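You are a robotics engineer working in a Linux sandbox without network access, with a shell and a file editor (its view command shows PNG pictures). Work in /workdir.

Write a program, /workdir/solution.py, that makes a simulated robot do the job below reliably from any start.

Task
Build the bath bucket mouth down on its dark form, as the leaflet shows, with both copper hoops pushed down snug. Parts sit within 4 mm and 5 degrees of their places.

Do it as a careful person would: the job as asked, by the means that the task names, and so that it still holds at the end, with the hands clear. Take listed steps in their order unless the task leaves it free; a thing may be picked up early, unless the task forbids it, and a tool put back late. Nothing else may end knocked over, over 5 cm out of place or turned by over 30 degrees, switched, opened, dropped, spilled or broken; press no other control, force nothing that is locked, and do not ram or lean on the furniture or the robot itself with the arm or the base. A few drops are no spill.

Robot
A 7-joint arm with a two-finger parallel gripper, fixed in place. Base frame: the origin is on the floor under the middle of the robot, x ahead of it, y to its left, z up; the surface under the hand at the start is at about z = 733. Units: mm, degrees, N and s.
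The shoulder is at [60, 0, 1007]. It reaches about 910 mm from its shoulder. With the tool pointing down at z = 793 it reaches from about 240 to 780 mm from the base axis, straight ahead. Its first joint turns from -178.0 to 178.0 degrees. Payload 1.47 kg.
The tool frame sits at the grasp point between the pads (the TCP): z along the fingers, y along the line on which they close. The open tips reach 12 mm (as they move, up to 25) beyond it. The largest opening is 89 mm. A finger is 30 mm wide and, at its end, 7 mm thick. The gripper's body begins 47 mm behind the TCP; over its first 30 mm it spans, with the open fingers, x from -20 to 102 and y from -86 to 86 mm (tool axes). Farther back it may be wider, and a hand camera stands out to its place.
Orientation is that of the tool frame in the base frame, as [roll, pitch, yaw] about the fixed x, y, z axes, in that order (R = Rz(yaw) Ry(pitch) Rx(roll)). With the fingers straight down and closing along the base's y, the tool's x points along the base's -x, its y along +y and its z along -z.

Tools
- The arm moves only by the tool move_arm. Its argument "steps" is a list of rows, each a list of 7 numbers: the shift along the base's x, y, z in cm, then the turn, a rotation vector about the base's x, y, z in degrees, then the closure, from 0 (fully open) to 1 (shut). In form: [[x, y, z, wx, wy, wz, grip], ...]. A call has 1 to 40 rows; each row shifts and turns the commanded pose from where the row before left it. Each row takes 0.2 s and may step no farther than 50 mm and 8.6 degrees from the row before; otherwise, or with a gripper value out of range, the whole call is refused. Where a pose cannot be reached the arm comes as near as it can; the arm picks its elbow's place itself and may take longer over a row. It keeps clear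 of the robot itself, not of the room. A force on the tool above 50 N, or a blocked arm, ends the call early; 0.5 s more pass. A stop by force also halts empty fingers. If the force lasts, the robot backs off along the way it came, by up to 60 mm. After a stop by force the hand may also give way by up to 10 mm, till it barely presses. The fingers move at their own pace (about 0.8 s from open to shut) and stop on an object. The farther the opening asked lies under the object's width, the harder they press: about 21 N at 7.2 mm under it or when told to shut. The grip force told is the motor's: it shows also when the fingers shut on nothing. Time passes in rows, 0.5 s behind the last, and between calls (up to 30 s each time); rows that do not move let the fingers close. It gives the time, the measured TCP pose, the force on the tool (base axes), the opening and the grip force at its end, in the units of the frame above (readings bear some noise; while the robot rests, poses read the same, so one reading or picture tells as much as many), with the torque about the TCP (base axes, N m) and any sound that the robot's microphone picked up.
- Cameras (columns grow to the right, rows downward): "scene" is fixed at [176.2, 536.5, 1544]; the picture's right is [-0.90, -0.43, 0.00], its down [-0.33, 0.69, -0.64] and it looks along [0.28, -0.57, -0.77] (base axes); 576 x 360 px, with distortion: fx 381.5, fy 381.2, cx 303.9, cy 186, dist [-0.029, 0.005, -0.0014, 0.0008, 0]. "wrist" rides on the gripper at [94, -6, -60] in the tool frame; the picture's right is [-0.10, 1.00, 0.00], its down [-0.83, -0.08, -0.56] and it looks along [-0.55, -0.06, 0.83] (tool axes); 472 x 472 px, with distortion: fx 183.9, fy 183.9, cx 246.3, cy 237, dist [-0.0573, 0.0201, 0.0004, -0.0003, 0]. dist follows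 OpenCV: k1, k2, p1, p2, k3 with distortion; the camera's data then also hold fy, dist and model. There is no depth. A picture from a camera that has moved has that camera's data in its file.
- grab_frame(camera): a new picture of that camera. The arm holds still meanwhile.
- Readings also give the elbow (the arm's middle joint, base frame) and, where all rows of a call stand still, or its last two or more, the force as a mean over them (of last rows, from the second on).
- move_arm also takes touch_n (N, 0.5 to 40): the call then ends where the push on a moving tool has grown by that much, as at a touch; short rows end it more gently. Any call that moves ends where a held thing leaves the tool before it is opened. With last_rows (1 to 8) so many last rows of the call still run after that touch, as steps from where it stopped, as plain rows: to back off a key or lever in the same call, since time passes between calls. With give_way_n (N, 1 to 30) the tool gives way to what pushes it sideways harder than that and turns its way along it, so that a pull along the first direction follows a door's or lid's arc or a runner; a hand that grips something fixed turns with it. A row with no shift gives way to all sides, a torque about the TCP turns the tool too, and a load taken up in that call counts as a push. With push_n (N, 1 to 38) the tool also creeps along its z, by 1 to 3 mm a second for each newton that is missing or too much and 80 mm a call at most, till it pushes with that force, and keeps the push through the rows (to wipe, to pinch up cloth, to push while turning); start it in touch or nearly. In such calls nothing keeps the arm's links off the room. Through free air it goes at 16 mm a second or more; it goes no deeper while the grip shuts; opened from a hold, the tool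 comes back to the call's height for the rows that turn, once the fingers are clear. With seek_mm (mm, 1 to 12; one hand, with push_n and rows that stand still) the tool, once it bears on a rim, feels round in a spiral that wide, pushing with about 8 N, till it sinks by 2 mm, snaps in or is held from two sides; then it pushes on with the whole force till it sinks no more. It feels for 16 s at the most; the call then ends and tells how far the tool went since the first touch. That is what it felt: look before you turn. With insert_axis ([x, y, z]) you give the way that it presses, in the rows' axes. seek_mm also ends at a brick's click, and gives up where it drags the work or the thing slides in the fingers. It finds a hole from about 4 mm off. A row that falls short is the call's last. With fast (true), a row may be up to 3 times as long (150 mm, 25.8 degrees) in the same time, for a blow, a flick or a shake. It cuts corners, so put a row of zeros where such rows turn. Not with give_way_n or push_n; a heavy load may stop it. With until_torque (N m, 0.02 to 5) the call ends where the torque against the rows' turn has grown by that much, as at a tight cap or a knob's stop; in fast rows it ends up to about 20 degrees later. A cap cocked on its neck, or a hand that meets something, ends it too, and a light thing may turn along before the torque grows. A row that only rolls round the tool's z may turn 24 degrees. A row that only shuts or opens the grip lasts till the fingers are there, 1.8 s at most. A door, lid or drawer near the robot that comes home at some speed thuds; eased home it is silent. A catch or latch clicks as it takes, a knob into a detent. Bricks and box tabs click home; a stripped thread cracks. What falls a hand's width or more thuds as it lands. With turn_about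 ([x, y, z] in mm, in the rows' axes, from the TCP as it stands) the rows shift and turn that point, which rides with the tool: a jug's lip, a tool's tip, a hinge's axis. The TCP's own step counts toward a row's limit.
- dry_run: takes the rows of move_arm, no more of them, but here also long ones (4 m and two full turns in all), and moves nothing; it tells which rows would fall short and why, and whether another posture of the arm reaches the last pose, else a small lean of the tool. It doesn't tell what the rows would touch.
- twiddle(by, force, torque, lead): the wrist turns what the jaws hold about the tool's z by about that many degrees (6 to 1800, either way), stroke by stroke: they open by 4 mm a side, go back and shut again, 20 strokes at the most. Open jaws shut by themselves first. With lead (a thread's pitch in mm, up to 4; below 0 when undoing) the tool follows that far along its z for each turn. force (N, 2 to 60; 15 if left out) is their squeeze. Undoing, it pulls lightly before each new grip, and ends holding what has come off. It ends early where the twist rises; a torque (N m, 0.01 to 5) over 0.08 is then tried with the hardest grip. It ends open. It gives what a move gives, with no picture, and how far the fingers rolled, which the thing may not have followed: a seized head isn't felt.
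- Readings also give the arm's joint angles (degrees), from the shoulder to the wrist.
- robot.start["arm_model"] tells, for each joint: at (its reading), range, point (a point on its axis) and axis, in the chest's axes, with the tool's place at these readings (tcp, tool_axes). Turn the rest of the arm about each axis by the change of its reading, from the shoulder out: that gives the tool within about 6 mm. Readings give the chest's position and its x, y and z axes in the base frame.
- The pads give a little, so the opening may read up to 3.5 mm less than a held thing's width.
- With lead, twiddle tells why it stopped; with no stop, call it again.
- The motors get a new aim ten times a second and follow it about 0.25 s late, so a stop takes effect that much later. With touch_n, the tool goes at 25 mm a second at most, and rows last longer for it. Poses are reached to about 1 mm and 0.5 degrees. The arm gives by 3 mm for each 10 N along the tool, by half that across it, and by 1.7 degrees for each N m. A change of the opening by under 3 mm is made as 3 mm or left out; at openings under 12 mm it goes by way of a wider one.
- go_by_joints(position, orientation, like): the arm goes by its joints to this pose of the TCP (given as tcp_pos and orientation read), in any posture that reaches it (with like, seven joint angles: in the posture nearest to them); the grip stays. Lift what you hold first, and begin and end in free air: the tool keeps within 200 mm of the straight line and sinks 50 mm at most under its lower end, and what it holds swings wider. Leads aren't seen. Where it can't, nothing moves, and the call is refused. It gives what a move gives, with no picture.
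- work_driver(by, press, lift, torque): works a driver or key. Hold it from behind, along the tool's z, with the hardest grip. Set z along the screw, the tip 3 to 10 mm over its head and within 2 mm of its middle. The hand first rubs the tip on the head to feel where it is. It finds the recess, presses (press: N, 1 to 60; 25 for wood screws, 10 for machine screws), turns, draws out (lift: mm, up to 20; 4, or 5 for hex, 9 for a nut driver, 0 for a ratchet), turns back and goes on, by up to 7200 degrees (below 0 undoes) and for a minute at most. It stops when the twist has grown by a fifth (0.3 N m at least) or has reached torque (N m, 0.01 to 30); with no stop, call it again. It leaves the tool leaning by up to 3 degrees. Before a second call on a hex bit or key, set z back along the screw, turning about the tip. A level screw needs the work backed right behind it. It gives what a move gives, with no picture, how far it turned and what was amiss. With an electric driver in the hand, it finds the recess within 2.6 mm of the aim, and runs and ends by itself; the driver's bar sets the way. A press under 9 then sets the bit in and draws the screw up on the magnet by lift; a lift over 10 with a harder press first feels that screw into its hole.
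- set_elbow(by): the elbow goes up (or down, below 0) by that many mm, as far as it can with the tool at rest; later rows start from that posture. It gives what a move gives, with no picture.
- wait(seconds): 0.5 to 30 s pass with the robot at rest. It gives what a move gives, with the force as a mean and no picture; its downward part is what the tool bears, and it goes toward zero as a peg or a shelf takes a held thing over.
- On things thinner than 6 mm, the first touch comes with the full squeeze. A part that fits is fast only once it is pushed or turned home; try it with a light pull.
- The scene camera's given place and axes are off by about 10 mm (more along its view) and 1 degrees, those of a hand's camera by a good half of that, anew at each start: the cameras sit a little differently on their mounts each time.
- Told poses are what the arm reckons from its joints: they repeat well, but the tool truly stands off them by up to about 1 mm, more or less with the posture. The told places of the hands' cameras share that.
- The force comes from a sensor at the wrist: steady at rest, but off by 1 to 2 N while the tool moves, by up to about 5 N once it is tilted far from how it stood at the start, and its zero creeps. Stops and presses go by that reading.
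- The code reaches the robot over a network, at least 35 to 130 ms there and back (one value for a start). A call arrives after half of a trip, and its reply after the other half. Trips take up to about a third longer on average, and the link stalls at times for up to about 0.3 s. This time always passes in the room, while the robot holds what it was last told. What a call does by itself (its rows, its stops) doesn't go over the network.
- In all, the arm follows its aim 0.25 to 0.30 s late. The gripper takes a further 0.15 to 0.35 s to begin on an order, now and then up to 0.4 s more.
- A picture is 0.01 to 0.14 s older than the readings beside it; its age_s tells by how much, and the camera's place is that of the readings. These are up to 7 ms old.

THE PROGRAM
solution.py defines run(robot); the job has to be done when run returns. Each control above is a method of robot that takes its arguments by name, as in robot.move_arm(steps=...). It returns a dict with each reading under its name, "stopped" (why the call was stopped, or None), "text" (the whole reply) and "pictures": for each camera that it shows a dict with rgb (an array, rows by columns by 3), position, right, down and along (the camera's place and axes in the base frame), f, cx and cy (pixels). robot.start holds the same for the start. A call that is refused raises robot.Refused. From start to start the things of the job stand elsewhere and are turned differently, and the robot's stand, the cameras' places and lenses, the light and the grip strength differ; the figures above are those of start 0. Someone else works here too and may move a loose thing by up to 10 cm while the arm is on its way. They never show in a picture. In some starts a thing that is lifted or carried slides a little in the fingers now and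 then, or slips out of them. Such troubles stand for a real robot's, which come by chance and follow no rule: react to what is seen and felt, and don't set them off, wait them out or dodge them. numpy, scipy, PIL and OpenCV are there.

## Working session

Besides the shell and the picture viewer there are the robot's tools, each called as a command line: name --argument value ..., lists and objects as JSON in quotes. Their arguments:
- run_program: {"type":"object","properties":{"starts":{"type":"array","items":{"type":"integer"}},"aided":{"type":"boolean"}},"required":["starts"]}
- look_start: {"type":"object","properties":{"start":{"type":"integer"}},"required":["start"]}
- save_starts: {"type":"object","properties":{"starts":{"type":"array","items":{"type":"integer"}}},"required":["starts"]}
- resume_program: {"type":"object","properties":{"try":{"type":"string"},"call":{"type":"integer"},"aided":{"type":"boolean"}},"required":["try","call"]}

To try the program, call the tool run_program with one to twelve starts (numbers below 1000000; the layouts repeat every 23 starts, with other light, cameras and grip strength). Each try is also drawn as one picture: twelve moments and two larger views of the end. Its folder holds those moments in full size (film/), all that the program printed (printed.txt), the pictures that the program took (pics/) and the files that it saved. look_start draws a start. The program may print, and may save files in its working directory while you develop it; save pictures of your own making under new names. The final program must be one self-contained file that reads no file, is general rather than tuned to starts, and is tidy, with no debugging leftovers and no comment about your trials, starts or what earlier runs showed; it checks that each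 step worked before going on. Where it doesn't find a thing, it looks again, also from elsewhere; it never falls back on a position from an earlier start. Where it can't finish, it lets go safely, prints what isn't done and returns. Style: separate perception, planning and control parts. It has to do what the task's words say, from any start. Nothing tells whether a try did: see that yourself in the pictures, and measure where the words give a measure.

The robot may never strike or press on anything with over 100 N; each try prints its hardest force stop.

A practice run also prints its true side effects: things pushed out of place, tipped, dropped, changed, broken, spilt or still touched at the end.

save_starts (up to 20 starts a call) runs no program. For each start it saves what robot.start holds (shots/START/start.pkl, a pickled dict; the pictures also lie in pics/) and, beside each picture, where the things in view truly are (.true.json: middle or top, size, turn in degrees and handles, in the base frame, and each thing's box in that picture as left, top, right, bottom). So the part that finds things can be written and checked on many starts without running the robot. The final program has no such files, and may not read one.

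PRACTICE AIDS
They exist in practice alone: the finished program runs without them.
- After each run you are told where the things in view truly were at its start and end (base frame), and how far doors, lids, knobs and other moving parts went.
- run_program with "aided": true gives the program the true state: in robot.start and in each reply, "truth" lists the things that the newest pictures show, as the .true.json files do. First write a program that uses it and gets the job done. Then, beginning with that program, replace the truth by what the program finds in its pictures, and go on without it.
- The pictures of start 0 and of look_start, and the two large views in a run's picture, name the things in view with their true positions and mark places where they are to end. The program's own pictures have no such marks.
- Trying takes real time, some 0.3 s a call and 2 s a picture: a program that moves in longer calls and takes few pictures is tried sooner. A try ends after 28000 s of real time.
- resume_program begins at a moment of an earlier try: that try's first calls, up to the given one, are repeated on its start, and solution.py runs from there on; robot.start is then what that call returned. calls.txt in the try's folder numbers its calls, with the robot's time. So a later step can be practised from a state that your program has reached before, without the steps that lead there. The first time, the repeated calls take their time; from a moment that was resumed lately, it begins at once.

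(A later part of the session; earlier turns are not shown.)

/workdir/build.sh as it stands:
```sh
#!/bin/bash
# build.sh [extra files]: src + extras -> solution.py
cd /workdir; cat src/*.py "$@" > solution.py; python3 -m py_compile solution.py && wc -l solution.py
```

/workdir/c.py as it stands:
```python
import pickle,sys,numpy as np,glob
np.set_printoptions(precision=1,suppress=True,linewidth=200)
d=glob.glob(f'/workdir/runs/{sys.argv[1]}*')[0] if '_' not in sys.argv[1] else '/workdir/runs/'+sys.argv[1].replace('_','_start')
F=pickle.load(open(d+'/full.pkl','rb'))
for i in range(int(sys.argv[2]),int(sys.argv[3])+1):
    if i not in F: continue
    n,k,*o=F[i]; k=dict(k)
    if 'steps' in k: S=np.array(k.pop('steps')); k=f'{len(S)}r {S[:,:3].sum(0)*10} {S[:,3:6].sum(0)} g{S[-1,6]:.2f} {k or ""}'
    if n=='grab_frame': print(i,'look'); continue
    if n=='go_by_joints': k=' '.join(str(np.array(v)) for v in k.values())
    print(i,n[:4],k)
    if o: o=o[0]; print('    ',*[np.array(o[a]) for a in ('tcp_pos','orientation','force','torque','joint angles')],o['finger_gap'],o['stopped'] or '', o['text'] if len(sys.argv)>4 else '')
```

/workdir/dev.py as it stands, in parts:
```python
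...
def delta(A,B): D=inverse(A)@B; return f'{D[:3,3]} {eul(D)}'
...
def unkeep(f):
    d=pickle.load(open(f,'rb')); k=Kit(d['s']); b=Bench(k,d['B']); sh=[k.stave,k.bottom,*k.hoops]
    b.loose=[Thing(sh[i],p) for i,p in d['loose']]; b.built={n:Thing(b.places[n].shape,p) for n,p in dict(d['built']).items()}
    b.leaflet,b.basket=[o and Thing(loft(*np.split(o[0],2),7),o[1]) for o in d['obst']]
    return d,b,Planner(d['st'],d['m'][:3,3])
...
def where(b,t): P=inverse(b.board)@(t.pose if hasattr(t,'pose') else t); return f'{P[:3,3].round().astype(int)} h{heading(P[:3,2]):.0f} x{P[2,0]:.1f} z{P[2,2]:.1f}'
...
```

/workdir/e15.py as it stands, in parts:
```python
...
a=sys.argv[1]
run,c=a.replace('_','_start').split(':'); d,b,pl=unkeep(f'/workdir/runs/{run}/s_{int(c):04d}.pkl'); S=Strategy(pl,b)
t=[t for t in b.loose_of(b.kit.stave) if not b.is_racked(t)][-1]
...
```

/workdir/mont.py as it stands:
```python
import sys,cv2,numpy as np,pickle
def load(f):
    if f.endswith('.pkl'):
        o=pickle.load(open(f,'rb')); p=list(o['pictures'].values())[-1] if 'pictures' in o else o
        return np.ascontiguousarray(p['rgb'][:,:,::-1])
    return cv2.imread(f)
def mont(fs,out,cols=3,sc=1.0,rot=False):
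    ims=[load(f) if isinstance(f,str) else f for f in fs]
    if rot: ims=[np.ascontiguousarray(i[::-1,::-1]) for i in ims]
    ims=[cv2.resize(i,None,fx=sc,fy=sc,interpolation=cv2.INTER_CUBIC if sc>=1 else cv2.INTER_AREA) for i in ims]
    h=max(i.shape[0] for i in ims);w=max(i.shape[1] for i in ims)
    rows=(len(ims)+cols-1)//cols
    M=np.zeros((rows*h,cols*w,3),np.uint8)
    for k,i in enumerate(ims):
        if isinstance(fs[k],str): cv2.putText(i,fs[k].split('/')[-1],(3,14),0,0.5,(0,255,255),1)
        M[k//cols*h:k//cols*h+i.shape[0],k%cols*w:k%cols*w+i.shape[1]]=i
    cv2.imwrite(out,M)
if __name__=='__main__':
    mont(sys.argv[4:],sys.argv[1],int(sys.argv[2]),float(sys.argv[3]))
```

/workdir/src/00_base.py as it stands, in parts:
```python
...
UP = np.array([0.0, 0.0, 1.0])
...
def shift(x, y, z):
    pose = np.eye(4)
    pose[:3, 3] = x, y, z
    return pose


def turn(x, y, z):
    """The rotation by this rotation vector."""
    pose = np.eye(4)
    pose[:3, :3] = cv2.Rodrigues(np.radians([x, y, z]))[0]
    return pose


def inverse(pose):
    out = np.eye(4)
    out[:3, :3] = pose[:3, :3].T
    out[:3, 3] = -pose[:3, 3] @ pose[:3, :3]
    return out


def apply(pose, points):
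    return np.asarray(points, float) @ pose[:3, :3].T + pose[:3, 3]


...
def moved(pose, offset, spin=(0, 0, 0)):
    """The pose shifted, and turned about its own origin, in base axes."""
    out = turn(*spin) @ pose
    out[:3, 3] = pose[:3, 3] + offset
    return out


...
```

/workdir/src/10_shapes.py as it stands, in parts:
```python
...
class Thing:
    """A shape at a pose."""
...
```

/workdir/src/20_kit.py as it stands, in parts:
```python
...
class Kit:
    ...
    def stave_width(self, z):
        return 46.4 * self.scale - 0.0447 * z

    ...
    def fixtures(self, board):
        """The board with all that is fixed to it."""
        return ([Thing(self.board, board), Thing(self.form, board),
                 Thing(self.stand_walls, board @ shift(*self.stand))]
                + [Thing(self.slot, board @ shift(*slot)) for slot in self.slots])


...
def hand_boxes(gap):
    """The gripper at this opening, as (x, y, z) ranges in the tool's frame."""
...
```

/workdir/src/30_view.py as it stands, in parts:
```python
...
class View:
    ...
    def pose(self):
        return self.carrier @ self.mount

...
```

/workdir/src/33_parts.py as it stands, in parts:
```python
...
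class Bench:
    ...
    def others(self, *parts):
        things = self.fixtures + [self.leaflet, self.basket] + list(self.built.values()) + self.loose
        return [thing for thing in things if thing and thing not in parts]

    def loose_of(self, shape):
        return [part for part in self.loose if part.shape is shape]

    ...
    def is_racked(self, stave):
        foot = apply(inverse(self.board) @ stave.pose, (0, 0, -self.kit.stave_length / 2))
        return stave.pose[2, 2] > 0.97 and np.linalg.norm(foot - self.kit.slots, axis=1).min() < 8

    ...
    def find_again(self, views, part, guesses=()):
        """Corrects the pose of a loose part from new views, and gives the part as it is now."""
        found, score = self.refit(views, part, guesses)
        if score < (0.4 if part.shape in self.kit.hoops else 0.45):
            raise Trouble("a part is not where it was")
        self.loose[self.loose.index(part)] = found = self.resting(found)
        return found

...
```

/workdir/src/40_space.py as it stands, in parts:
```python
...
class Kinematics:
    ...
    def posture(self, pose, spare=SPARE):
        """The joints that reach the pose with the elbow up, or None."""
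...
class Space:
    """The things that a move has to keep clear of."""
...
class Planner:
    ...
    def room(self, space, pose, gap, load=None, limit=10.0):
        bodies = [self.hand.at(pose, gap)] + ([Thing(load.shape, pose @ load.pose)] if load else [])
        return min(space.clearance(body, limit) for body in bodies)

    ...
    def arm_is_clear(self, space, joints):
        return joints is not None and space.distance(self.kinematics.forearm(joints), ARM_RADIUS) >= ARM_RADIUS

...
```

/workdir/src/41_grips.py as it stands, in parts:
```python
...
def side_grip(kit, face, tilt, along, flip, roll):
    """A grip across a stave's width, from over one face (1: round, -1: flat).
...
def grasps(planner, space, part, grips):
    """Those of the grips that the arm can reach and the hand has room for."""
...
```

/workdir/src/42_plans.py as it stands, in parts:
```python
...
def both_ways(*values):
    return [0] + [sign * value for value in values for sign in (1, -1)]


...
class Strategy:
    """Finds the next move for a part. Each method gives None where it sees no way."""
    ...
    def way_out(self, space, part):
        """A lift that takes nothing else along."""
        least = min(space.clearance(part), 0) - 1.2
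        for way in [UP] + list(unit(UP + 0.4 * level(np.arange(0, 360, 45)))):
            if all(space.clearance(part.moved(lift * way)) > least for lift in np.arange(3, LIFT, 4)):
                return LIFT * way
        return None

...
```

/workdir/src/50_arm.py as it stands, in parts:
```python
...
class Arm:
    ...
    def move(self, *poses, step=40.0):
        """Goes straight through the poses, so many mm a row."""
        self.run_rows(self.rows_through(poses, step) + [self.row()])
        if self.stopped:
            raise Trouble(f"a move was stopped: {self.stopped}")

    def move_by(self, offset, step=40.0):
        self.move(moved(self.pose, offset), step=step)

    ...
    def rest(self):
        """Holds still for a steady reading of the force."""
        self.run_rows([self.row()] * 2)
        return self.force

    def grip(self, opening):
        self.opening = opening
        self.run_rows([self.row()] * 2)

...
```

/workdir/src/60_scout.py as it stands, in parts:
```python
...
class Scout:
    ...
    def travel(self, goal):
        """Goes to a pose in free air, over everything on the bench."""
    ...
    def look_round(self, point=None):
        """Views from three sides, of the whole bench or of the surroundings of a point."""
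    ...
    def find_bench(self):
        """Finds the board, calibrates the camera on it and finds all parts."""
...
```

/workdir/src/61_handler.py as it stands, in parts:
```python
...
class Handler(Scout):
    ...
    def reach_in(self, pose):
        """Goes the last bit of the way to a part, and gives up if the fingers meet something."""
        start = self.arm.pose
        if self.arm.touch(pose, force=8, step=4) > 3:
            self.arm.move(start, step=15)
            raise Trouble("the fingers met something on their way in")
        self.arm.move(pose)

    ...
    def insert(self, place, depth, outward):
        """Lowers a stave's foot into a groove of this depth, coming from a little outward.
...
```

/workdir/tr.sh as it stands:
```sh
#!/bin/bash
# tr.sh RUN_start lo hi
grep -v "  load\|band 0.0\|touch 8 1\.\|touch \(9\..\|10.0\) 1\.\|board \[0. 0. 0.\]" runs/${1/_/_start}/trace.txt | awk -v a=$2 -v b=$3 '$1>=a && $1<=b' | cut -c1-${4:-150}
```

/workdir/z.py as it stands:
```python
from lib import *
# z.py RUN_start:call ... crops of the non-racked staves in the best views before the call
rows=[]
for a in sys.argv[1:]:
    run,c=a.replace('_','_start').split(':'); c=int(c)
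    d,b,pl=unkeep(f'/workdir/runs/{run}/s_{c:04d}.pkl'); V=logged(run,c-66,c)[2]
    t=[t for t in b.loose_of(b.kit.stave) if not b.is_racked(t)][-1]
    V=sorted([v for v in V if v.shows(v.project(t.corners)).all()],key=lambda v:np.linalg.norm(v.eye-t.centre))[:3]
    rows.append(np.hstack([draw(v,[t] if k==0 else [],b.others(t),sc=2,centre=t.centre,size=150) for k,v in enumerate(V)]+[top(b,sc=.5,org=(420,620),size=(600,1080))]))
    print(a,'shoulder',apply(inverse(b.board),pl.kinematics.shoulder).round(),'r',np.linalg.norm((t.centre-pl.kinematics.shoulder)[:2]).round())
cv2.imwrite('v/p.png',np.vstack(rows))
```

```bash
cd /workdir && ./tr.sh 042_81 1400 9000 | grep -v "touch\|review\|board\|STEP\|band\|load\| push \|seen 0.4" | cut -c1-150 | head -8; sed -n 304,413p src/33_parts.py; grep -c "NONE\|Error" /tmp/t.out; wc -l /tmp/t.out
```

```text
1452  3098 TROUBLE a part is not where it was
1516  3166 survey 12 ['[-57 295  10] h68 x0.0 z1.0', '[-122 -245   10] h-108 x-0.0 z1.0', '[ 132 -102    6] h39 x1.0 z-0.0'] 3
1516  3166  pick [ 132 -102    6] h39 x1.0 z-0.0 c3 -> [  93 -251   30] h-180 x1.0 z0.0
1522  3207   seen 0.76 [-0.3 -0.1  1.1] [-0.   0.  -0.1] [ 133 -101    5] h39 x1.0 z-0.0
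1527  3215  picked True 47.5 47.3 [ 1.1 -0.2  0.7]
1535  3228  pick [  94 -251   25] h-180 x1.0 z0.0 c8 -> [ 108 -331   52] h-90 x0.0 z1.0
1542  3237   seen 0.86 [-0.4  0.5 -0.8] [-0.1 -0.3 -0.2] [  95 -250   25] h-180 x1.0 z-0.0
1547  3246  picked True 47.3 47.12 [1.2 0.  0.5]
        return found

    def review(self, views):
        """Checks the bucket. Parts out of place count as loose again; gives the names of those that have gone.

        Once the wall is begun, it is left to the staves to centre the bottom.
        """
        kit, gone, is_walled = self.kit, [], len(self.built) > 1
        bare = bare_seats(views, kit, [place for place in self.places.values() if place.shape is kit.stave])
        for name, place in reversed(self.places.items()):
            if place.shape in kit.hoops:
                gone += self.review_hoop(views, name)
            elif name in self.built:
                found, score = self.refit(views, place, [place.moved(lift * UP) for lift in (17, 23, 29, 35)])
                if self.is_hooped():
                    found = Thing(place.shape, place.pose @ shift(0, 0, found.centre[2] - place.centre[2]))
                offset, spin = map(np.linalg.norm, difference(place.pose, found.pose))
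                limit = min(2.6 + 0.5 * self.corrections[name], 4)
                if place.shape is kit.bottom:
                    limit = 15 if is_walled else 4
                if place in bare or score < 0.3:
                    gone.append(name)
                elif offset > limit or spin > limit + 1:
                    self.corrections[name] += 1
                    self.loose.append(found)
                    del self.built[name]
        self.built = {name: part for name, part in self.built.items() if name not in gone}
        return gone

    def review_hoop(self, views, name):
        """Looks for a hoop round the wall. Gives its name if it was built in and has gone."""
        place, known = self.places[name], self.loose_near(name, 12, 80)
        if name in self.built or known or self.lacks(place.shape):
            height = place.centre[2] - self.board[2, 3]
            heights = np.arange(height - 14, height + 14 if name in self.built else self.kit.rim, 0.5)
            pose, contrast = find_band(views, self.kit, self.board, heights)
            self.loose = [part for part in self.loose if part is not known]
            if contrast < 0.1:
                return [name] * (name in self.built)
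            if not (name in self.built and self.is_down(name, pose, 3.5)):
                self.built.pop(name, None)
                self.loose.append(Thing(place.shape, pose))
        return []

    def is_hooped(self):
        """Whether a hoop is so far down that the parts inside it can be off only in height."""
        return any(name in self.built or self.loose_near(name, 5, 12)
                   for name, place in self.places.items() if place.shape in self.kit.hoops)

    def is_down(self, name, pose, slack):
        """Whether a hoop at this pose is level and as far down as its place, but for the slack."""
        return pose[2, 3] < self.places[name].centre[2] + slack and angle_between(pose[:3, 2], UP) < 2.5 + slack / 2

    def survey(self, views, earlier=()):
        """Finds the obstacles, and the parts that are not accounted for; `earlier` tells where they may be."""
        kit, board = self.kit, self.board
        lines, scores = find_lines(views, self.table_height - 5, self.table_height + 185)

        def unexplained(count=400):
            return lines[apart_from(lines, self.others(), 3)][:count]

        def seen_before(*shapes):
            return [part.pose for part in earlier if part.shape in shapes]

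        self.leaflet = self.leaflet or find_leaflet(lines, board, self.table_height)
        aside = apart_from(lines, self.others(), 15)
        aside &= kit.board.hulls[0].distance(apply(inverse(board), lines) * (1, 1, 0)).min(1) > 0
        self.basket = self.basket or find_basket(lines[aside], scores[aside], self.table_height)

        if self.lacks(kit.bottom):
            poses = best_guesses(bottom_guesses(views, unexplained(), kit), 0.3, 6, 8) + seen_before(kit.bottom)
            poses += [board @ shift(*kit.stand) @ shift(x, y, kit.bottom_apothem) @ turn(90, 0, 0)
                      for x in (-10, 10) for y in (-20, 0, 20)]
            self.adopt(views, [Thing(kit.bottom, pose @ shift(0, 0, z)) for pose in poses for z in (-4, 4)], 0.5)
        poses = best_guesses(hoop_guesses(unexplained(900), kit), 0.12, 6, 30) + seen_before(*kit.hoops)
        poses += [board @ turn(0, 0, side) @ shift(-aside, 0, kit.rim - aside / 2) @ turn(0, -12 - aside / 2, 0)
                  for side in range(0, 360, 30) for aside in (10, 25) if len(self.built) > STAVES]
        self.adopt(views, [Thing(hoop, pose) for pose in poses for hoop in kit.hoops if self.lacks(hoop)], 0.38)
        poses = [board @ shift(x, 0, 0) @ kit.in_slot(slot, np.sign(slot[1]))
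                 for slot in kit.slots for x in (-24, -12, 0, 12, 24)] + seen_before(kit.stave)
        covers = []
        for _ in range(2):
            if self.lacks(kit.stave):
                guesses = [(score, pose) for score, pose in stave_guesses(views, unexplained(), kit, covers)
                           if score > 0.4 and self.may_rest(Thing(kit.stave, pose), 11)]
                poses += best_guesses(guesses, 0.4, 40, 8)
                self.adopt(views, [Thing(kit.stave, pose) for pose in poses], 0.5)
                poses, covers = [], self.others(*self.fixtures, self.leaflet, self.basket)

    def lacks(self, shape):
        return sum(thing.shape is shape for thing in self.others()) < (STAVES if shape is self.kit.stave else 1)

    def adopt(self, views, guesses, least):
        """Takes in the guesses that the views bear out, the surest first."""
        fits = [best_fit(views, [guess], self.others()) for guess in guesses]
        is_stave = bool(guesses) and guesses[0].shape is self.kit.stave
        if is_stave:
            poses = best_guesses([(score, part.pose) for part, score in fits], 0.28, 30, 4)
            fits = [best_fit(views, turned_over(Thing(self.kit.stave, pose)), self.others()) for pose in poses]
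        for part, _ in sorted(fits, key=lambda found: -found[1]):
            twins = [other for other in self.others() if abs(other.shape.radius / part.shape.radius - 1) < 0.1
                     and np.linalg.norm(part.centre - other.centre) < 0.15 * part.shape.radius]
            if self.lacks(part.shape) and not twins:
                part, score = best_fit(views, [part], self.others())
                if is_stave and score > 0.4:
                    part, score = fit_stave(views, part, self.others())
                if score > least and self.may_rest(part) and not (is_stave and self.is_inside_others(part)):
                    self.loose.append(self.resting(part))


0
23 /tmp/t.out
```

```bash
cd /workdir && sed -n 140,172p src/33_parts.py; cat src/60_scout.py | sed -n 8,100p; cat runs/03[6-9]*/trace.txt | awk '$3=="seen"{b=int($4*20)/20; h[b]++} END{for(k in h) print k,h[k]}' | sort -n | tr '\n' ';'; grep -n "def apart" -A4 src/00_base.py
```

```text
    for seat, view in itertools.product(seats, views):
        if unit(view.eye - seat.centre) @ seat.pose[:3, 0] > 0.3:
            red, _, blue = sample(view.rgb, view.project(apply(seat.pose, spots))).mean(1).T
            faces.setdefault(seat, []).append((red - blue)[0])
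            lips.append((red - blue)[1])
    return [seat for seat, warmth in faces.items() if max(warmth) < np.median(lips) + 19]


def fit_load(view, load, felt=False):
    """A held part as the view shows it, in the tool's frame, and its score.

    It may have sagged or slid, but not along its length if that has just been felt. Of a stave that is
    seen edge-on only the short edges between the pads tell this, so they are rated on their own.
    """
    tool, pads, chance = view.carrier, shift(0, 0, 18), np.random.default_rng(0)
    across, pivot = load.pose[1, :3] ** 2, (inverse(load.pose) @ pads)[:3, 3]
    stiffness = 0.3 + 8 * np.r_[across + 5 * felt * UP, 1 - across[:2], across[0]]
    down, sag = unit(-tool[2, :3] * (1, 0, 1) + (0, 0, 0.1)), 0.15 * np.cross(tool[2, :3], load.centre - pads[:3, 3])
    short = np.abs(unit(load.shape.edges[:, 1]) @ load.pose[1, :3]) > 0.9
    ends, fits = Shape(load.shape.hulls, load.shape.edges[short]), []
    for size in np.linspace(0, 1, 60):
        slide = size * (chance.uniform(0, 12) * down + chance.normal(0, (3, 0, 3)))
        slide -= felt * (slide @ load.pose[:3, 2]) * load.pose[:3, 2]
        spin = size * chance.normal(0, (0, 10, 0)) + chance.uniform(0, size > 0) * sag
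        start = Thing(load.shape, tool @ shift(*slide) @ pads @ turn(*spin) @ inverse(pads) @ load.pose)
        found, score = fit([view], start, (), WIDE if len(fits) % 2 else ROUGH, stiffness, pivot)
        held, rating = Thing(load.shape, inverse(tool) @ found.pose), score + copper_bonus(view, found)
        if short.mean() < 0.06:
            whole, tips = (EdgeMatch([view], [part], (), 3).score(1.3) for part in (found, Thing(ends, found.pose)))
            rating = whole + 0.45 * tips + 0.02 * min((held.centre - load.centre) @ down + 0.5, 0)
        change = sum(map(np.linalg.norm, difference(load.pose, held.pose)))
        fits.append((rating - min(0.01 * change, 0.09), held, score))
    return max(fits, key=lambda entry: entry[0])[1:]


class Scout:
    """The arm with what it knows of its bench."""

    def __init__(self, robot):
        self.arm = Arm(robot)
        self.planner = Planner(robot.start, self.arm.mount[:3, 3])
        self.kinematics = self.planner.kinematics
        self.bench = self.load = None

    def swing(self, joints, splits=2):
        """Turns all joints evenly to these angles, in shorter legs where the robot refuses a long one."""
        way = [pose for _, pose in self.kinematics.sweep(self.arm.joints, joints)]
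        if self.arm.go_by_joints(way[-1], joints):
            return
        if splits:
            for stop in ((self.arm.joints + joints) / 2, joints):
                self.swing(stop, splits - 1)
        else:
            self.arm.move(*way)

    def travel(self, goal):
        """Goes to a pose in free air, over everything on the bench."""
        arm = self.arm
        space = Space(self.bench.others())
        up, stops, down = self.planner.route(space, arm.pose, arm.joints, goal, arm.gap, self.load)
        if up:
            arm.move(*up)
        for joints in stops:
            self.swing(joints)
        if np.abs(self.kinematics.forearm(arm.joints) - self.kinematics.forearm(stops[-1])).max() > ARM_RADIUS:
            raise Trouble("the arm did not take the posture that was planned")
        arm.move(*down, step=22)

    def viewpoint(self, point, twist, pitch):
        """The downward pose at the point, drawn in as far as the reach asks for."""
        inward = -level(self.kinematics.bearing(point))
        for way in (*range(0, 200, 20), -40, -80, -120):
            pose = self.planner.downward(point + way * inward, twist, pitch)
            if self.kinematics.posture(pose) is not None:
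                return pose
        raise Trouble("a viewpoint is out of reach")

    def look_from(self, pose):
        self.travel(pose)
        return self.arm.look()

    def look_from_above(self, point):
        self.swing(self.kinematics.posture(self.viewpoint(point, 0, 15)))
        self.arm.rest()
        return self.arm.look()

    def look_round(self, point=None):
        """Views from three sides, of the whole bench or of the surroundings of a point."""
        views, board, sides = [], self.bench.board, SURVEY_SIDES
        if point is not None:
            sides = np.clip(apply(inverse(board), point)[1], -270, 300) + np.array([-90, 90])
        for x, height, twist, pitch in SURVEY_PASSES[::1 if self.arm.joints[6] < 0 else -1]:
            views += [self.look_from(self.viewpoint(apply(board, (x, y, height)), twist, pitch)) for y in sides]
            sides = sides[::-1]
        return views

    def beside_form(self, side, radius, height):
        """The tool pointing down beside the form's axis, its camera outward; side 0 is the far one."""
        centre = self.bench.board[:3, 3]
        outward = level(self.kinematics.bearing(centre) - side)
        return frame(centre + radius * outward + height * UP, -UP, x=outward)

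    def look_at_form(self):
        """Slanting views of what stands on the form, from all round and between the open fingers."""
        space, views = Space(self.bench.others()), []
        for side in FORM_SIDES[::1 if self.arm.joints[6] < 0 else -1]:
            poses = (self.beside_form(side, radius, 175) for radius in (130, 100, 70, 40))
            for pose in itertools.islice((pose for pose in poses if self.planner.can_hover(space, pose)), 1):
                self.travel(pose)
                if not views:
                    self.arm.grip(WIDE_OPEN)
                views.append(self.arm.look())
        if len(views) < 3:
            raise Trouble("there is no room to look at the form")
        return views

    def look_closely(self, pose):
        """Views from beside a pose and from the pose itself, where the hand stays."""
        space, arm = Space(self.bench.others()), self.arm
        for back, aside in itertools.product((20, 50, 90), (45, -45)):
            way = [pose @ shift(0, aside, -back), pose @ shift(0, 0, -back), pose]
            if (self.planner.is_clear(space, way[:2], arm.gap, margin=8)
                    and self.planner.is_clear(space, way[1:], arm.gap, margin=0)
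                    and self.planner.arm_is_clear(space, self.kinematics.follow(way))):
                first = self.look_from(way[0])
                arm.move(*way[1:], step=20)
0.3 1;0.35 4;0.4 3;0.45 11;0.5 17;0.55 36;0.6 39;0.65 72;0.7 122;0.75 156;0.8 166;0.85 105;0.9 22;88:def apart(a, b):
89-    """The distance or the angle between two poses, whichever is greater."""
90-    return max(map(np.linalg.norm, difference(a, b)))
91-
92-
```

```bash
cd /workdir && cat > x1.py <<'E'
def skewed(kit,face,tilt,along,flip,skew):
    g=side_grip(kit,face,tilt,along,flip,0); P=shift(0,0,along); s,c=abs(np.sin(np.radians(skew))),np.cos(np.radians(skew))
    L=min(30,14/max(abs(np.sin(np.radians(2*tilt))),.01))
    return g._replace(local=P@turn(skew,0,0)@inverse(P)@g.local,width=(g.width+L*s)/c)
def options(pl,b,t):
    sp=Space(b.others(t)); face=np.sign(t.pose[2,0])
    return [(k,g) for k in itertools.product(both_ways(24,35,45,55,65),(38,-38,28,-28),(1,-1),both_ways(15,28,40)) for g in grasps(pl,sp,t,[skewed(b.kit,face,*k)])]
def main(w):
    b,arm=w.bench,w.arm; t=b.loose_of(b.kit.stave)[0]
    for want in (28,28,15,40,28):
        O=[o for o in options(w.planner,b,t) if abs(o[0][3])==want]
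        if not O: print('none',want); continue
        k,g=min(O,key=lambda o:o[1].cost); arm.grip(g.opening); w.travel(g.before); w.reach_in(g.pose); arm.grip(0); g1=arm.gap
        arm.move_by(20*UP); arm.robot.wait(seconds=2); arm.rest(); g2=arm.gap; arm.move(moved(g.pose,1*UP)); arm.grip(g.opening); arm.move(g.before)
        P=shift(0,0,k[1]); n=b.find_again(w.look_round(t.centre),t,[Thing(t.shape,t.pose@P@turn(k[3]*f,0,0)@inverse(P)) for f in (.25,.5,.75,1)])
        print(k,round(g.grip.width,1),round(b.kit.stave_width(k[1]),1),g1,g2,delta(t.pose,n.pose),where(b,n)); t=n
E
cat > e16.py <<'E'
from lib import *
exec(open('x1.py').read())
for a in sys.argv[1:]:
    run,c=a.replace('_','_start').split(':'); d,b,pl=unkeep(f'/workdir/runs/{run}/s_{int(c):04d}.pkl')
    t=[t for t in b.loose_of(b.kit.stave) if not b.is_racked(t)][-1]
    print(a,where(b,t),[k for k,g in options(pl,b,t)])
E
python e16.py 039_89:733 039_79:647 039_89:834 043_89:889; ./build.sh dev.py x1.py
```

```text
039_89:733 [225 403  -3] h-8 x1.0 z-0.0 []
039_79:647 [250 352  -3] h-101 x1.0 z0.0 [(35, 38, -1, -40), (45, 38, -1, -28), (45, 38, -1, -40), (45, 28, -1, -28), (45, 28, -1, -40), (55, 28, -1, -28), (55, 28, -1, -40)]
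039_89:834 [341 394  -3] h15 x1.0 z-0.0 [(-45, -38, 1, 28), (-55, -38, 1, 28), (-55, -38, 1, 40), (-65, -38, 1, 28), (-65, -38, 1, 40)]
043_89:889 [265 399  -3] h11 x1.0 z-0.0 []
2466 solution.py
```

```bash
cd /workdir && python z.py 039_89:753 039_89:834; python - <<'E'
import sys; sys.path.insert(0,'/workdir')
from lib import *
d,b,pl=unkeep('/workdir/runs/039_start89/s_0753.pkl'); print(apply(inverse(b.board),b.basket.corners).round()[5:], pl.kinematics.span, pl.kinematics.wrist_depth,pl.kinematics.wrist_offset); print(hand_boxes(50))
E
```

```text
039_89:753 shoulder [-439.  -38.  274.] r 797.0
039_89:834 shoulder [-439.  -38.  274.] r 892.0
[[105. 447.  78.]
 [118. 433.  78.]
 [433. 430.  78.]
 [437. 758.  78.]
 [109. 762.  78.]] 648.7991689459799 246.74965539145546 76.00820721604977
[((-15, 15), (25.0, 32.0), (10.621288467691478, 22.62128846769148)), ((-16, 16), (25.0, 38.0), (-19.37871153230852, 10.621288467691478)), ((-16, 16), (17.5, 45.0), (-33.37871153230852, -19.37871153230852)), ((-16, 16), (10.0, 58.0), (-41.37871153230852, -33.37871153230852)), ((-16, 16), (0, 71.5), (-85, -41.37871153230852)), ((-15, 15), (-32.0, -25.0), (10.621288467691478, 22.62128846769148)), ((-16, 16), (-38.0, -25.0), (-19.37871153230852, 10.621288467691478)), ((-16, 16), (-45.0, -17.5), (-33.37871153230852, -19.37871153230852)), ((-16, 16), (-58.0, -10.0), (-41.37871153230852, -33.37871153230852)), ((-16, 16), (-71.5, 0), (-85, -41.37871153230852)), ((-28, 28), (-51, 51), (-82, -46)), ((-60, 38), (-51, 51), (-175, -82))]
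```

View /workdir/v/p.png

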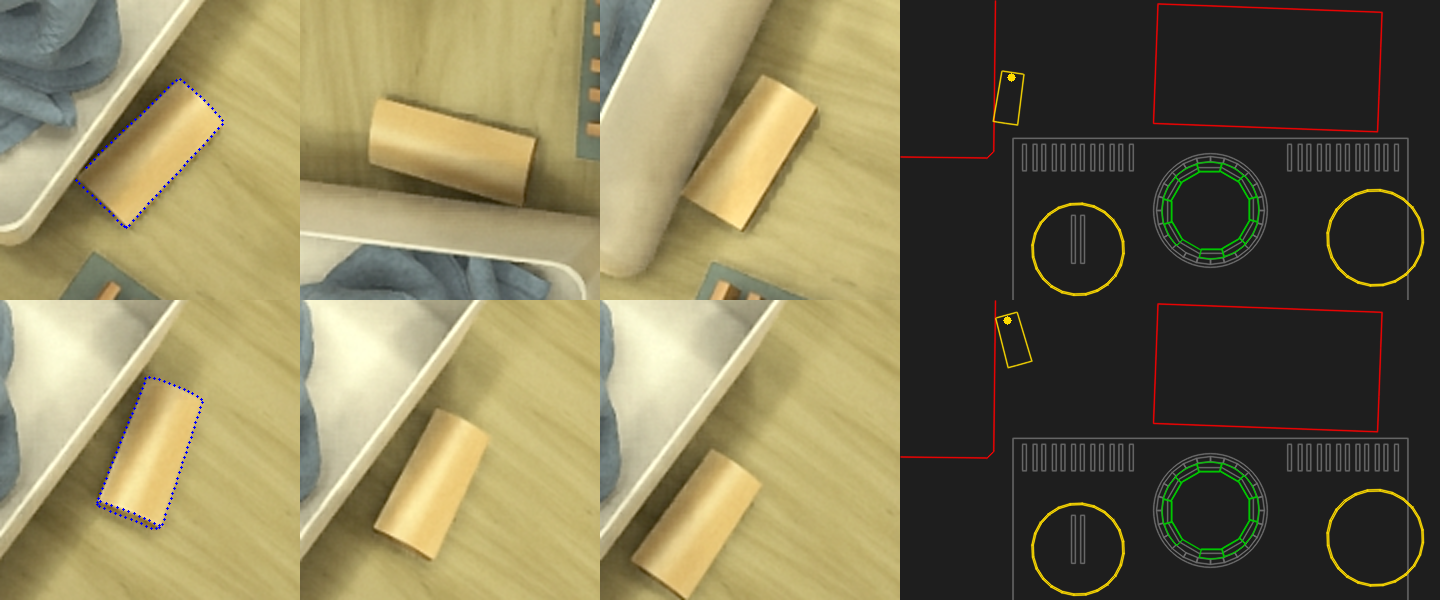

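```bash
cd /workdir && cat > e17.py <<'E'
from lib import *
exec(open('x1.py').read())
for a in sys.argv[1:]:
    run,c=a.replace('_','_start').split(':'); d,b,pl=unkeep(f'/workdir/runs/{run}/s_{int(c):04d}.pkl')
    t=[t for t in b.loose_of(b.kit.stave) if not b.is_racked(t)][-1]; sp=Space(b.others(t)); print(a,where(b,t),S:=Strategy(pl,b).way_out(sp,t))
    for skew in (0,15,28,40):
        out=[]
        for tilt in (-24,-35,-45,-55,-65):
            g=skewed(b.kit,1,tilt,-38,1,skew); P=moved(t.pose@g.local,2*UP); q=pl.kinematics.posture(P)
            out.append(f'{tilt}: reach {int(q is not None)} arm {int(pl.arm_is_clear(sp,q))} bask {pl.room(Space([b.basket]),P,g.width+7):.0f} fix {pl.room(Space(b.fixtures[1:]),P,g.width+7):.0f} |')
        print(skew,*out)
E
python e17.py 039_89:753 043_89:889
```

```text
039_89:753 [225 403  -3] h-8 x1.0 z0.0 [ 0.  0. 36.]
0 -24: reach 1 arm 1 bask -33 fix 10 | -35: reach 1 arm 1 bask -38 fix 10 | -45: reach 1 arm 1 bask -42 fix 10 | -55: reach 1 arm 1 bask -38 fix 5 | -65: reach 1 arm 1 bask -32 fix -4 |
15 -24: reach 1 arm 1 bask -32 fix 10 | -35: reach 1 arm 1 bask -34 fix 10 | -45: reach 1 arm 1 bask -33 fix 10 | -55: reach 1 arm 1 bask -29 fix -0 | -65: reach 1 arm 1 bask -32 fix -10 |
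28 -24: reach 1 arm 1 bask -29 fix 10 | -35: reach 1 arm 1 bask -27 fix 10 | -45: reach 1 arm 1 bask -24 fix 10 | -55: reach 1 arm 1 bask -25 fix -1 | -65: reach 1 arm 1 bask -23 fix -15 |
40 -24: reach 1 arm 1 bask -32 fix 10 | -35: reach 1 arm 1 bask -28 fix 10 | -45: reach 0 arm 0 bask -26 fix 10 | -55: reach 1 arm 1 bask -23 fix -1 | -65: reach 1 arm 0 bask -22 fix -15 |
043_89:889 [265 399  -3] h11 x1.0 z-0.0 [ 0.  0. 36.]
0 -24: reach 1 arm 1 bask -26 fix 10 | -35: reach 1 arm 1 bask -25 fix 10 | -45: reach 1 arm 1 bask -24 fix 10 | -55: reach 1 arm 1 bask -22 fix 0 | -65: reach 1 arm 1 bask -25 fix -15 |
15 -24: reach 1 arm 1 bask -19 fix 10 | -35: reach 1 arm 1 bask -14 fix 10 | -45: reach 1 arm 1 bask -16 fix 10 | -55: reach 1 arm 1 bask -13 fix 0 | -65: reach 1 arm 1 bask -10 fix -14 |
28 -24: reach 1 arm 1 bask -15 fix 10 | -35: reach 1 arm 1 bask -11 fix 10 | -45: reach 1 arm 1 bask -6 fix 10 | -55: reach 1 arm 1 bask -2 fix 0 | -65: reach 1 arm 0 bask -1 fix -13 |
40 -24: reach 1 arm 1 bask -8 fix 10 | -35: reach 1 arm 1 bask -5 fix 10 | -45: reach 1 arm 1 bask -2 fix 10 | -55: reach 1 arm 1 bask 0 fix 1 | -65: reach 1 arm 1 bask 3 fix -12 |
```

resume_program --try "039_start89" --call 831

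```text
start 89: the program ran to its end; ended at 1308 s after 8 calls; force stops 0; side effects: none; picture: runs/044_start89/film.png
truly, at the start (base frame, mm): bucket bottom middle [410.0, 358.0, 810.0], turned -174.0 degrees; bucket stave middle [583.0, 254.0, 783.0], turned 96.0 degrees; bucket stave middle [579.0, 293.0, 783.0], turned 96.0 degrees; bucket stave middle [669.0, 361.0, 729.0], turned -165.0 degrees; bucket stave middle [571.0, 369.0, 783.0], turned 96.0 degrees; bucket stave middle [568.0, 408.0, 783.0], turned 96.0 degrees; bucket stave middle [678.0, 504.0, 729.0], turned 177.0 degrees; bucket stave middle [631.0, -81.0, 783.0], turned 96.0 degrees; bucket stave middle [454.0, -82.0, 738.0], turned -37.0 degrees; bucket stave middle [622.0, -149.0, 783.0], turned -84.0 degrees; bucket stave middle [579.0, -34.0, 738.0], turned -124.0 degrees; bucket stave middle [629.0, -225.0, 783.0], turned -84.0 degrees; bucket stave middle [633.0, -264.0, 783.0], turned -84.0 degrees; large copper hoop middle [471.0, -253.0, 740.0], turned -10.0 degrees; small copper hoop middle [390.0, 337.0, 740.0], turned 172.0 degrees; bucket form middle [493.0, 81.0, 775.0], turned -84.0 degrees
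truly, at the end (base frame, mm): bucket bottom middle [493.0, 82.0, 823.0], turned 36.0 degrees; bucket stave middle [442.0, 151.0, 795.0], turned 126.0 degrees; bucket stave middle [423.0, 29.0, 795.0], turned -144.0 degrees; bucket stave middle [744.0, 496.0, 729.0], turned -174.0 degrees; bucket stave middle [562.0, 133.0, 795.0], turned 35.0 degrees; bucket stave middle [528.0, 161.0, 795.0], turned 65.0 degrees; bucket stave middle [484.0, 168.0, 795.0], turned 96.0 degrees; bucket stave middle [406.0, 71.0, 795.0], turned -174.0 degrees; large copper hoop middle [471.0, -253.0, 740.0], turned -10.0 degrees; small copper hoop middle [390.0, 337.0, 740.0], turned 172.0 degrees; pyjama basket middle [704.0, 659.0, 765.0], turned 6.0 degrees; blue pyjama top middle [694.0, 661.0, 759.0], its own corners (two of the hem, then the upper outer ends) [[706.0, 583.0, 729.0], [691.0, 654.0, 729.0], [787.0, 720.0, 729.0], [623.0, 599.0, 729.0]], the middle of its top edge [709.0, 747.0, 733.0], 21% lying open
resumed 039_start89/s_0834.pkl
EXC Trouble('a move was stopped: stopped in row 2: the held thing left the tool; the commanded pose is now the measured one') [('run', 2446), ('main', 2464), ('move_by', 1769), ('move', 1766)]
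```

```bash
cd /workdir && python c.py 044_89 835 845 | cut -c1-200; ls runs/044_start89/film runs/044_start89/pics | tail -22 | tr '\n' ' '
```

```text
836 move 2r [0. 0. 0.] [0. 0. 0.] g0.14 
     [395.4 463.3 963.6] [-180.    -4.9 -175.8] [ 0.4 -0.1  0.4] [ 0.  0. -0.] [  50.7   22.6    2.5   87.2    2.8   73.4 -132.1] 76.6  
837 go_b [741.6 474.3 851.8] [179.7 -44.6  49.2] [ 37.5  60.7  -4.5  61.1  41.8  18.5 -47.6]
     [741.6 475.  851.5] [179.7 -44.6  49.4] [ 1.2 -1.3  0.3] [0.1 0.1 0.2] [ 37.8  60.8  -5.1  60.8  42.7  18.9 -48.1] 76.6  
838 move 6r [  0.2  -0.3 -79.7] [-0.  -0.  -0.2] g0.14 
     [742.1 473.7 772.1] [179.5 -44.6  49. ] [ 1.1 -1.1  0.1] [0.1 0.1 0.2] [ 35.7  70.4  -0.2  56.   43.3  13.2 -52. ] 76.6  
839 move 8r [ 12.6  15.8 -20.2] [0.1 0.1 0.4] g0.14 {'touch_n': 8.0}
     [754.  490.4 754.5] [179.7 -44.7  49.4] [ 1.  -1.5  3. ] [0.2 0.2 0.2] [ 36.7  81.   -3.9  40.   39.4  18.7 -44.8] 76.6  
840 move 2r [ 0.7 -0.9 -2.6] [-0.1  0.  -0.2] g0.14 
     [755.3 490.7 753.9] [180.  -44.9  49.3] [-0.3 -0.9  4.9] [0.2 0.3 0.2] [ 36.5  81.8  -3.8  38.6  39.3  19.1 -44.6] 76.9  
841 move 2r [0. 0. 0.] [0. 0. 0.] g1.00 
     [755.5 493.5 761.7] [179.7 -45.6  49.6] [-1.5  1.4 10.8] [0.2 0.2 0.2] [ 36.5  81.   -3.3  39.3  39.5  18.4 -45.3] 0.0  
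842 move 2r [ 0.  0. 20.] [0. 0. 0.] g1.00 
     [755.  489.1 769. ] [179.6 -44.6  49.4] [ 1.  -1.6  0.2] [0.2 0.1 0.2] [ 36.7  78.1  -3.8  42.9  39.4  18.7 -44.9] 0.0 stopped in row 2: the held thing left the tool; the commanded pose is now th
runs/044_start89/film: 00_1126s.png 01_1126s.png 02_1186s.png 03_1186s.png 04_1186s.png 05_1186s.png 06_1256s.png 07_1256s.png 08_1256s.png 09_1256s.png 10_1308s.png 11_1308s.png ls: cannot access 'runs/044_start89/pics': No such file or directory
```

```bash
cd /workdir && python - <<'E'
s=open('x1.py').read(); s=s[:s.index('def main')]+'''def main(w):
    w.find_bench(); b,arm=w.bench,w.arm
    L=sorted([t for t in b.loose_of(b.kit.stave) if abs(t.pose[2,0])>.95],key=lambda t:np.linalg.norm(t.centre))
    for face in (1,-1):
      for t in [t for t in L if t.pose[2,0]*face>0][:1]:
        for skew,tilt,along in ((15,45,28),(25,45,20),(25,55,26),(20,24,14),(35,45,14)):
            O=[(k,g) for k in [(s*tilt,s*along,f,q*skew) for s in (1,-1) for f in (1,-1) for q in (1,-1)] for g in grasps(w.planner,Space(b.others(t)),t,[skewed(b.kit,face,*k)])]
            if not O: print('none'); continue
            k,g=min(O,key=lambda o:o[1].cost+o[1].cramp); arm.grip(g.opening); w.travel(g.before); w.reach_in(g.pose); arm.grip(0); g1=arm.gap; f=arm.force[2]
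            try: arm.move_by(20*UP)
            except Trouble: pass
            arm.robot.wait(seconds=2); arm.rest(); g2=arm.gap; arm.move(moved(g.pose,1*UP)); arm.grip(g.opening); arm.move(g.before)
            P=shift(0,0,k[1]); n=b.find_again(w.look_round(t.centre),t,[Thing(t.shape,t.pose@P@turn(k[3]*f,0,0)@inverse(P)) for f in (.25,.5,.75,1)])
            print(face,k,round(g.grip.width,1),round(b.kit.stave_width(k[1]),1),g1,g2,f,delta(t.pose@P,n.pose@P)); t=n
'''
open('x1.py','w').write(s)
E
./build.sh dev.py x1.py
```

```text
2471 solution.py
```

run_program --starts '[89,21]'

```text
start 89: the program ran to its end; ended at 335 s after 212 calls; force stops 0; side effects: none; picture: runs/045_start89/film.png
truly, at the start (base frame, mm): bucket bottom middle [410.0, 358.0, 810.0], turned -174.0 degrees; bucket stave middle [583.0, 254.0, 783.0], turned 96.0 degrees; bucket stave middle [579.0, 293.0, 783.0], turned 96.0 degrees; bucket stave middle [669.0, 361.0, 729.0], turned -165.0 degrees; bucket stave middle [571.0, 369.0, 783.0], turned 96.0 degrees; bucket stave middle [568.0, 408.0, 783.0], turned 96.0 degrees; bucket stave middle [678.0, 504.0, 729.0], turned 177.0 degrees; bucket stave middle [631.0, -81.0, 783.0], turned 96.0 degrees; bucket stave middle [454.0, -82.0, 738.0], turned -37.0 degrees; bucket stave middle [622.0, -149.0, 783.0], turned -84.0 degrees; bucket stave middle [579.0, -34.0, 738.0], turned -124.0 degrees; bucket stave middle [629.0, -225.0, 783.0], turned -84.0 degrees; bucket stave middle [633.0, -264.0, 783.0], turned -84.0 degrees; large copper hoop middle [471.0, -253.0, 740.0], turned -10.0 degrees; small copper hoop middle [390.0, 337.0, 740.0], turned 172.0 degrees; bucket form middle [493.0, 81.0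, 775.0], turned -84.0 degrees
truly, at the end (base frame, mm): bucket bottom middle [410.0, 358.0, 813.0], turned -174.0 degrees; bucket stave middle [583.0, 254.0, 783.0], turned 96.0 degrees; bucket stave middle [579.0, 292.0, 783.0], turned 96.0 degrees; bucket stave middle [669.0, 361.0, 729.0], turned -165.0 degrees; bucket stave middle [572.0, 369.0, 783.0], turned 96.0 degrees; bucket stave middle [568.0, 408.0, 783.0], turned 96.0 degrees; bucket stave middle [678.0, 504.0, 729.0], turned 177.0 degrees; bucket stave middle [631.0, -81.0, 783.0], turned 96.0 degrees; bucket stave middle [464.0, -69.0, 738.0], turned 40.0 degrees; bucket stave middle [622.0, -149.0, 783.0], turned -84.0 degrees; bucket stave middle [579.0, -34.0, 738.0], turned -125.0 degrees; bucket stave middle [629.0, -225.0, 783.0], turned -84.0 degrees; bucket stave middle [633.0, -264.0, 783.0], turned -84.0 degrees; large copper hoop middle [471.0, -253.0, 740.0], turned -10.0 degrees; small copper hoop middle [390.0, 337.0, 740.0], turned 172.0 degrees; bucket form middle [493.0, 81.0, 775.0], turned -84.0 degrees
1 (-45, -28, 1, -15) 53.7 48.2 0.0 0.0 8.3 [-0.2 -0.1  0.1] [-0.2  0.1 -0.1]
none
none
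none
none
-1 (45, 28, 1, 15) 51.1 45.7 45.9 45.5 4.2 [ 0.  -0.1 -2.3] [ 4.1 -0.   0.1]
-1 (45, 20, 1, -25) 57.4 46.1 46.5 45.2 5.5 [-0.  -0.2 -1.7] [-15.    0.7   0.4]
none
-1 (-24, -14, 1, 20) 57.5 47.6 46.9 45.5 9.9 [-0.1  1.2  1.1] [12.4  0.6 -5.7]
-1 (45, 14, 1, -35) 66.4 46.3 47.9 43.9 10.7 [ 0.3 -3.3 -5.4] [-25.1  -1.2   0.4]

start 21: the program ran to its end; ended at 324 s after 212 calls; force stops 0; side effects: none; picture: runs/045_start21/film.png
truly, at the start (base frame, mm): bucket bottom middle [164.0, 544.0, 818.0], turned -134.0 degrees; bucket stave middle [343.0, 591.0, 791.0], turned 136.0 degrees; bucket stave middle [313.0, 750.0, 739.0], turned -95.0 degrees; bucket stave middle [289.0, 642.0, 791.0], turned 136.0 degrees; bucket stave middle [263.0, 668.0, 791.0], turned 136.0 degrees; bucket stave middle [236.0, 693.0, 791.0], turned 136.0 degrees; bucket stave middle [209.0, 719.0, 791.0], turned 136.0 degrees; bucket stave middle [572.0, 374.0, 791.0], turned -44.0 degrees; bucket stave middle [598.0, 349.0, 791.0], turned -44.0 degrees; bucket stave middle [407.0, 246.0, 748.0], turned -22.0 degrees; bucket stave middle [652.0, 297.0, 791.0], turned -43.0 degrees; bucket stave middle [626.0, 272.0, 791.0], turned -135.0 degrees; bucket stave middle [706.0, 246.0, 791.0], turned -44.0 degrees; large copper hoop middle [129.0, 543.0, 750.0], turned -4.0 degrees; small copper hoop middle [547.0, 174.0, 750.0], turned 37.0 degrees
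truly, at the end (base frame, mm): bucket bottom middle [164.0, 544.0, 820.0], turned -134.0 degrees; bucket stave middle [343.0, 591.0, 791.0], turned 136.0 degrees; bucket stave middle [313.0, 750.0, 739.0], turned -95.0 degrees; bucket stave middle [290.0, 642.0, 791.0], turned 136.0 degrees; bucket stave middle [263.0, 668.0, 791.0], turned 136.0 degrees; bucket stave middle [236.0, 693.0, 791.0], turned 136.0 degrees; bucket stave middle [209.0, 719.0, 791.0], turned 136.0 degrees; bucket stave middle [572.0, 374.0, 791.0], turned -44.0 degrees; bucket stave middle [599.0, 349.0, 791.0], turned -44.0 degrees; bucket stave middle [414.0, 260.0, 748.0], turned -15.0 degrees; bucket stave middle [652.0, 298.0, 791.0], turned -43.0 degrees; bucket stave middle [626.0, 272.0, 791.0], turned -135.0 degrees; bucket stave middle [706.0, 246.0, 791.0], turned -44.0 degrees; large copper hoop middle [129.0, 543.0, 750.0], turned -4.0 degrees; small copper hoop middle [547.0, 174.0, 750.0], turned 37.0 degrees; bucket form middle [387.0, 409.0, 784.0], turned -44.0 degrees
1 (-45, -28, 1, 15) 51.8 46.5 49.1 49.1 2.7 [-0.1  0.4  0.4] [ 2.4  0.3 -0. ]
1 (-45, -20, 1, -25) 57.4 46.1 49.1 49.1 4.9 [-0.   0.4  0.4] [-8.5 -0.3 -0. ]
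1 (-55, -26, 1, -25) 58.1 46.4 50.0 49.1 7.1 [ 0.3 -0.6 -0.2] [-7.6 -0.4  0.1]
1 (-24, -14, 1, 20) 55.6 45.8 26.4 0.0 27.6 [-0.4 13.6  2.7] [12.4  0.5  0.1]
1 (-45, -14, 1, 35) 65.7 45.8 0.0 0.0 21.3 [-0.   1.5 -0.9] [8.9 0.1 0. ]
none
none
none
none
none
```

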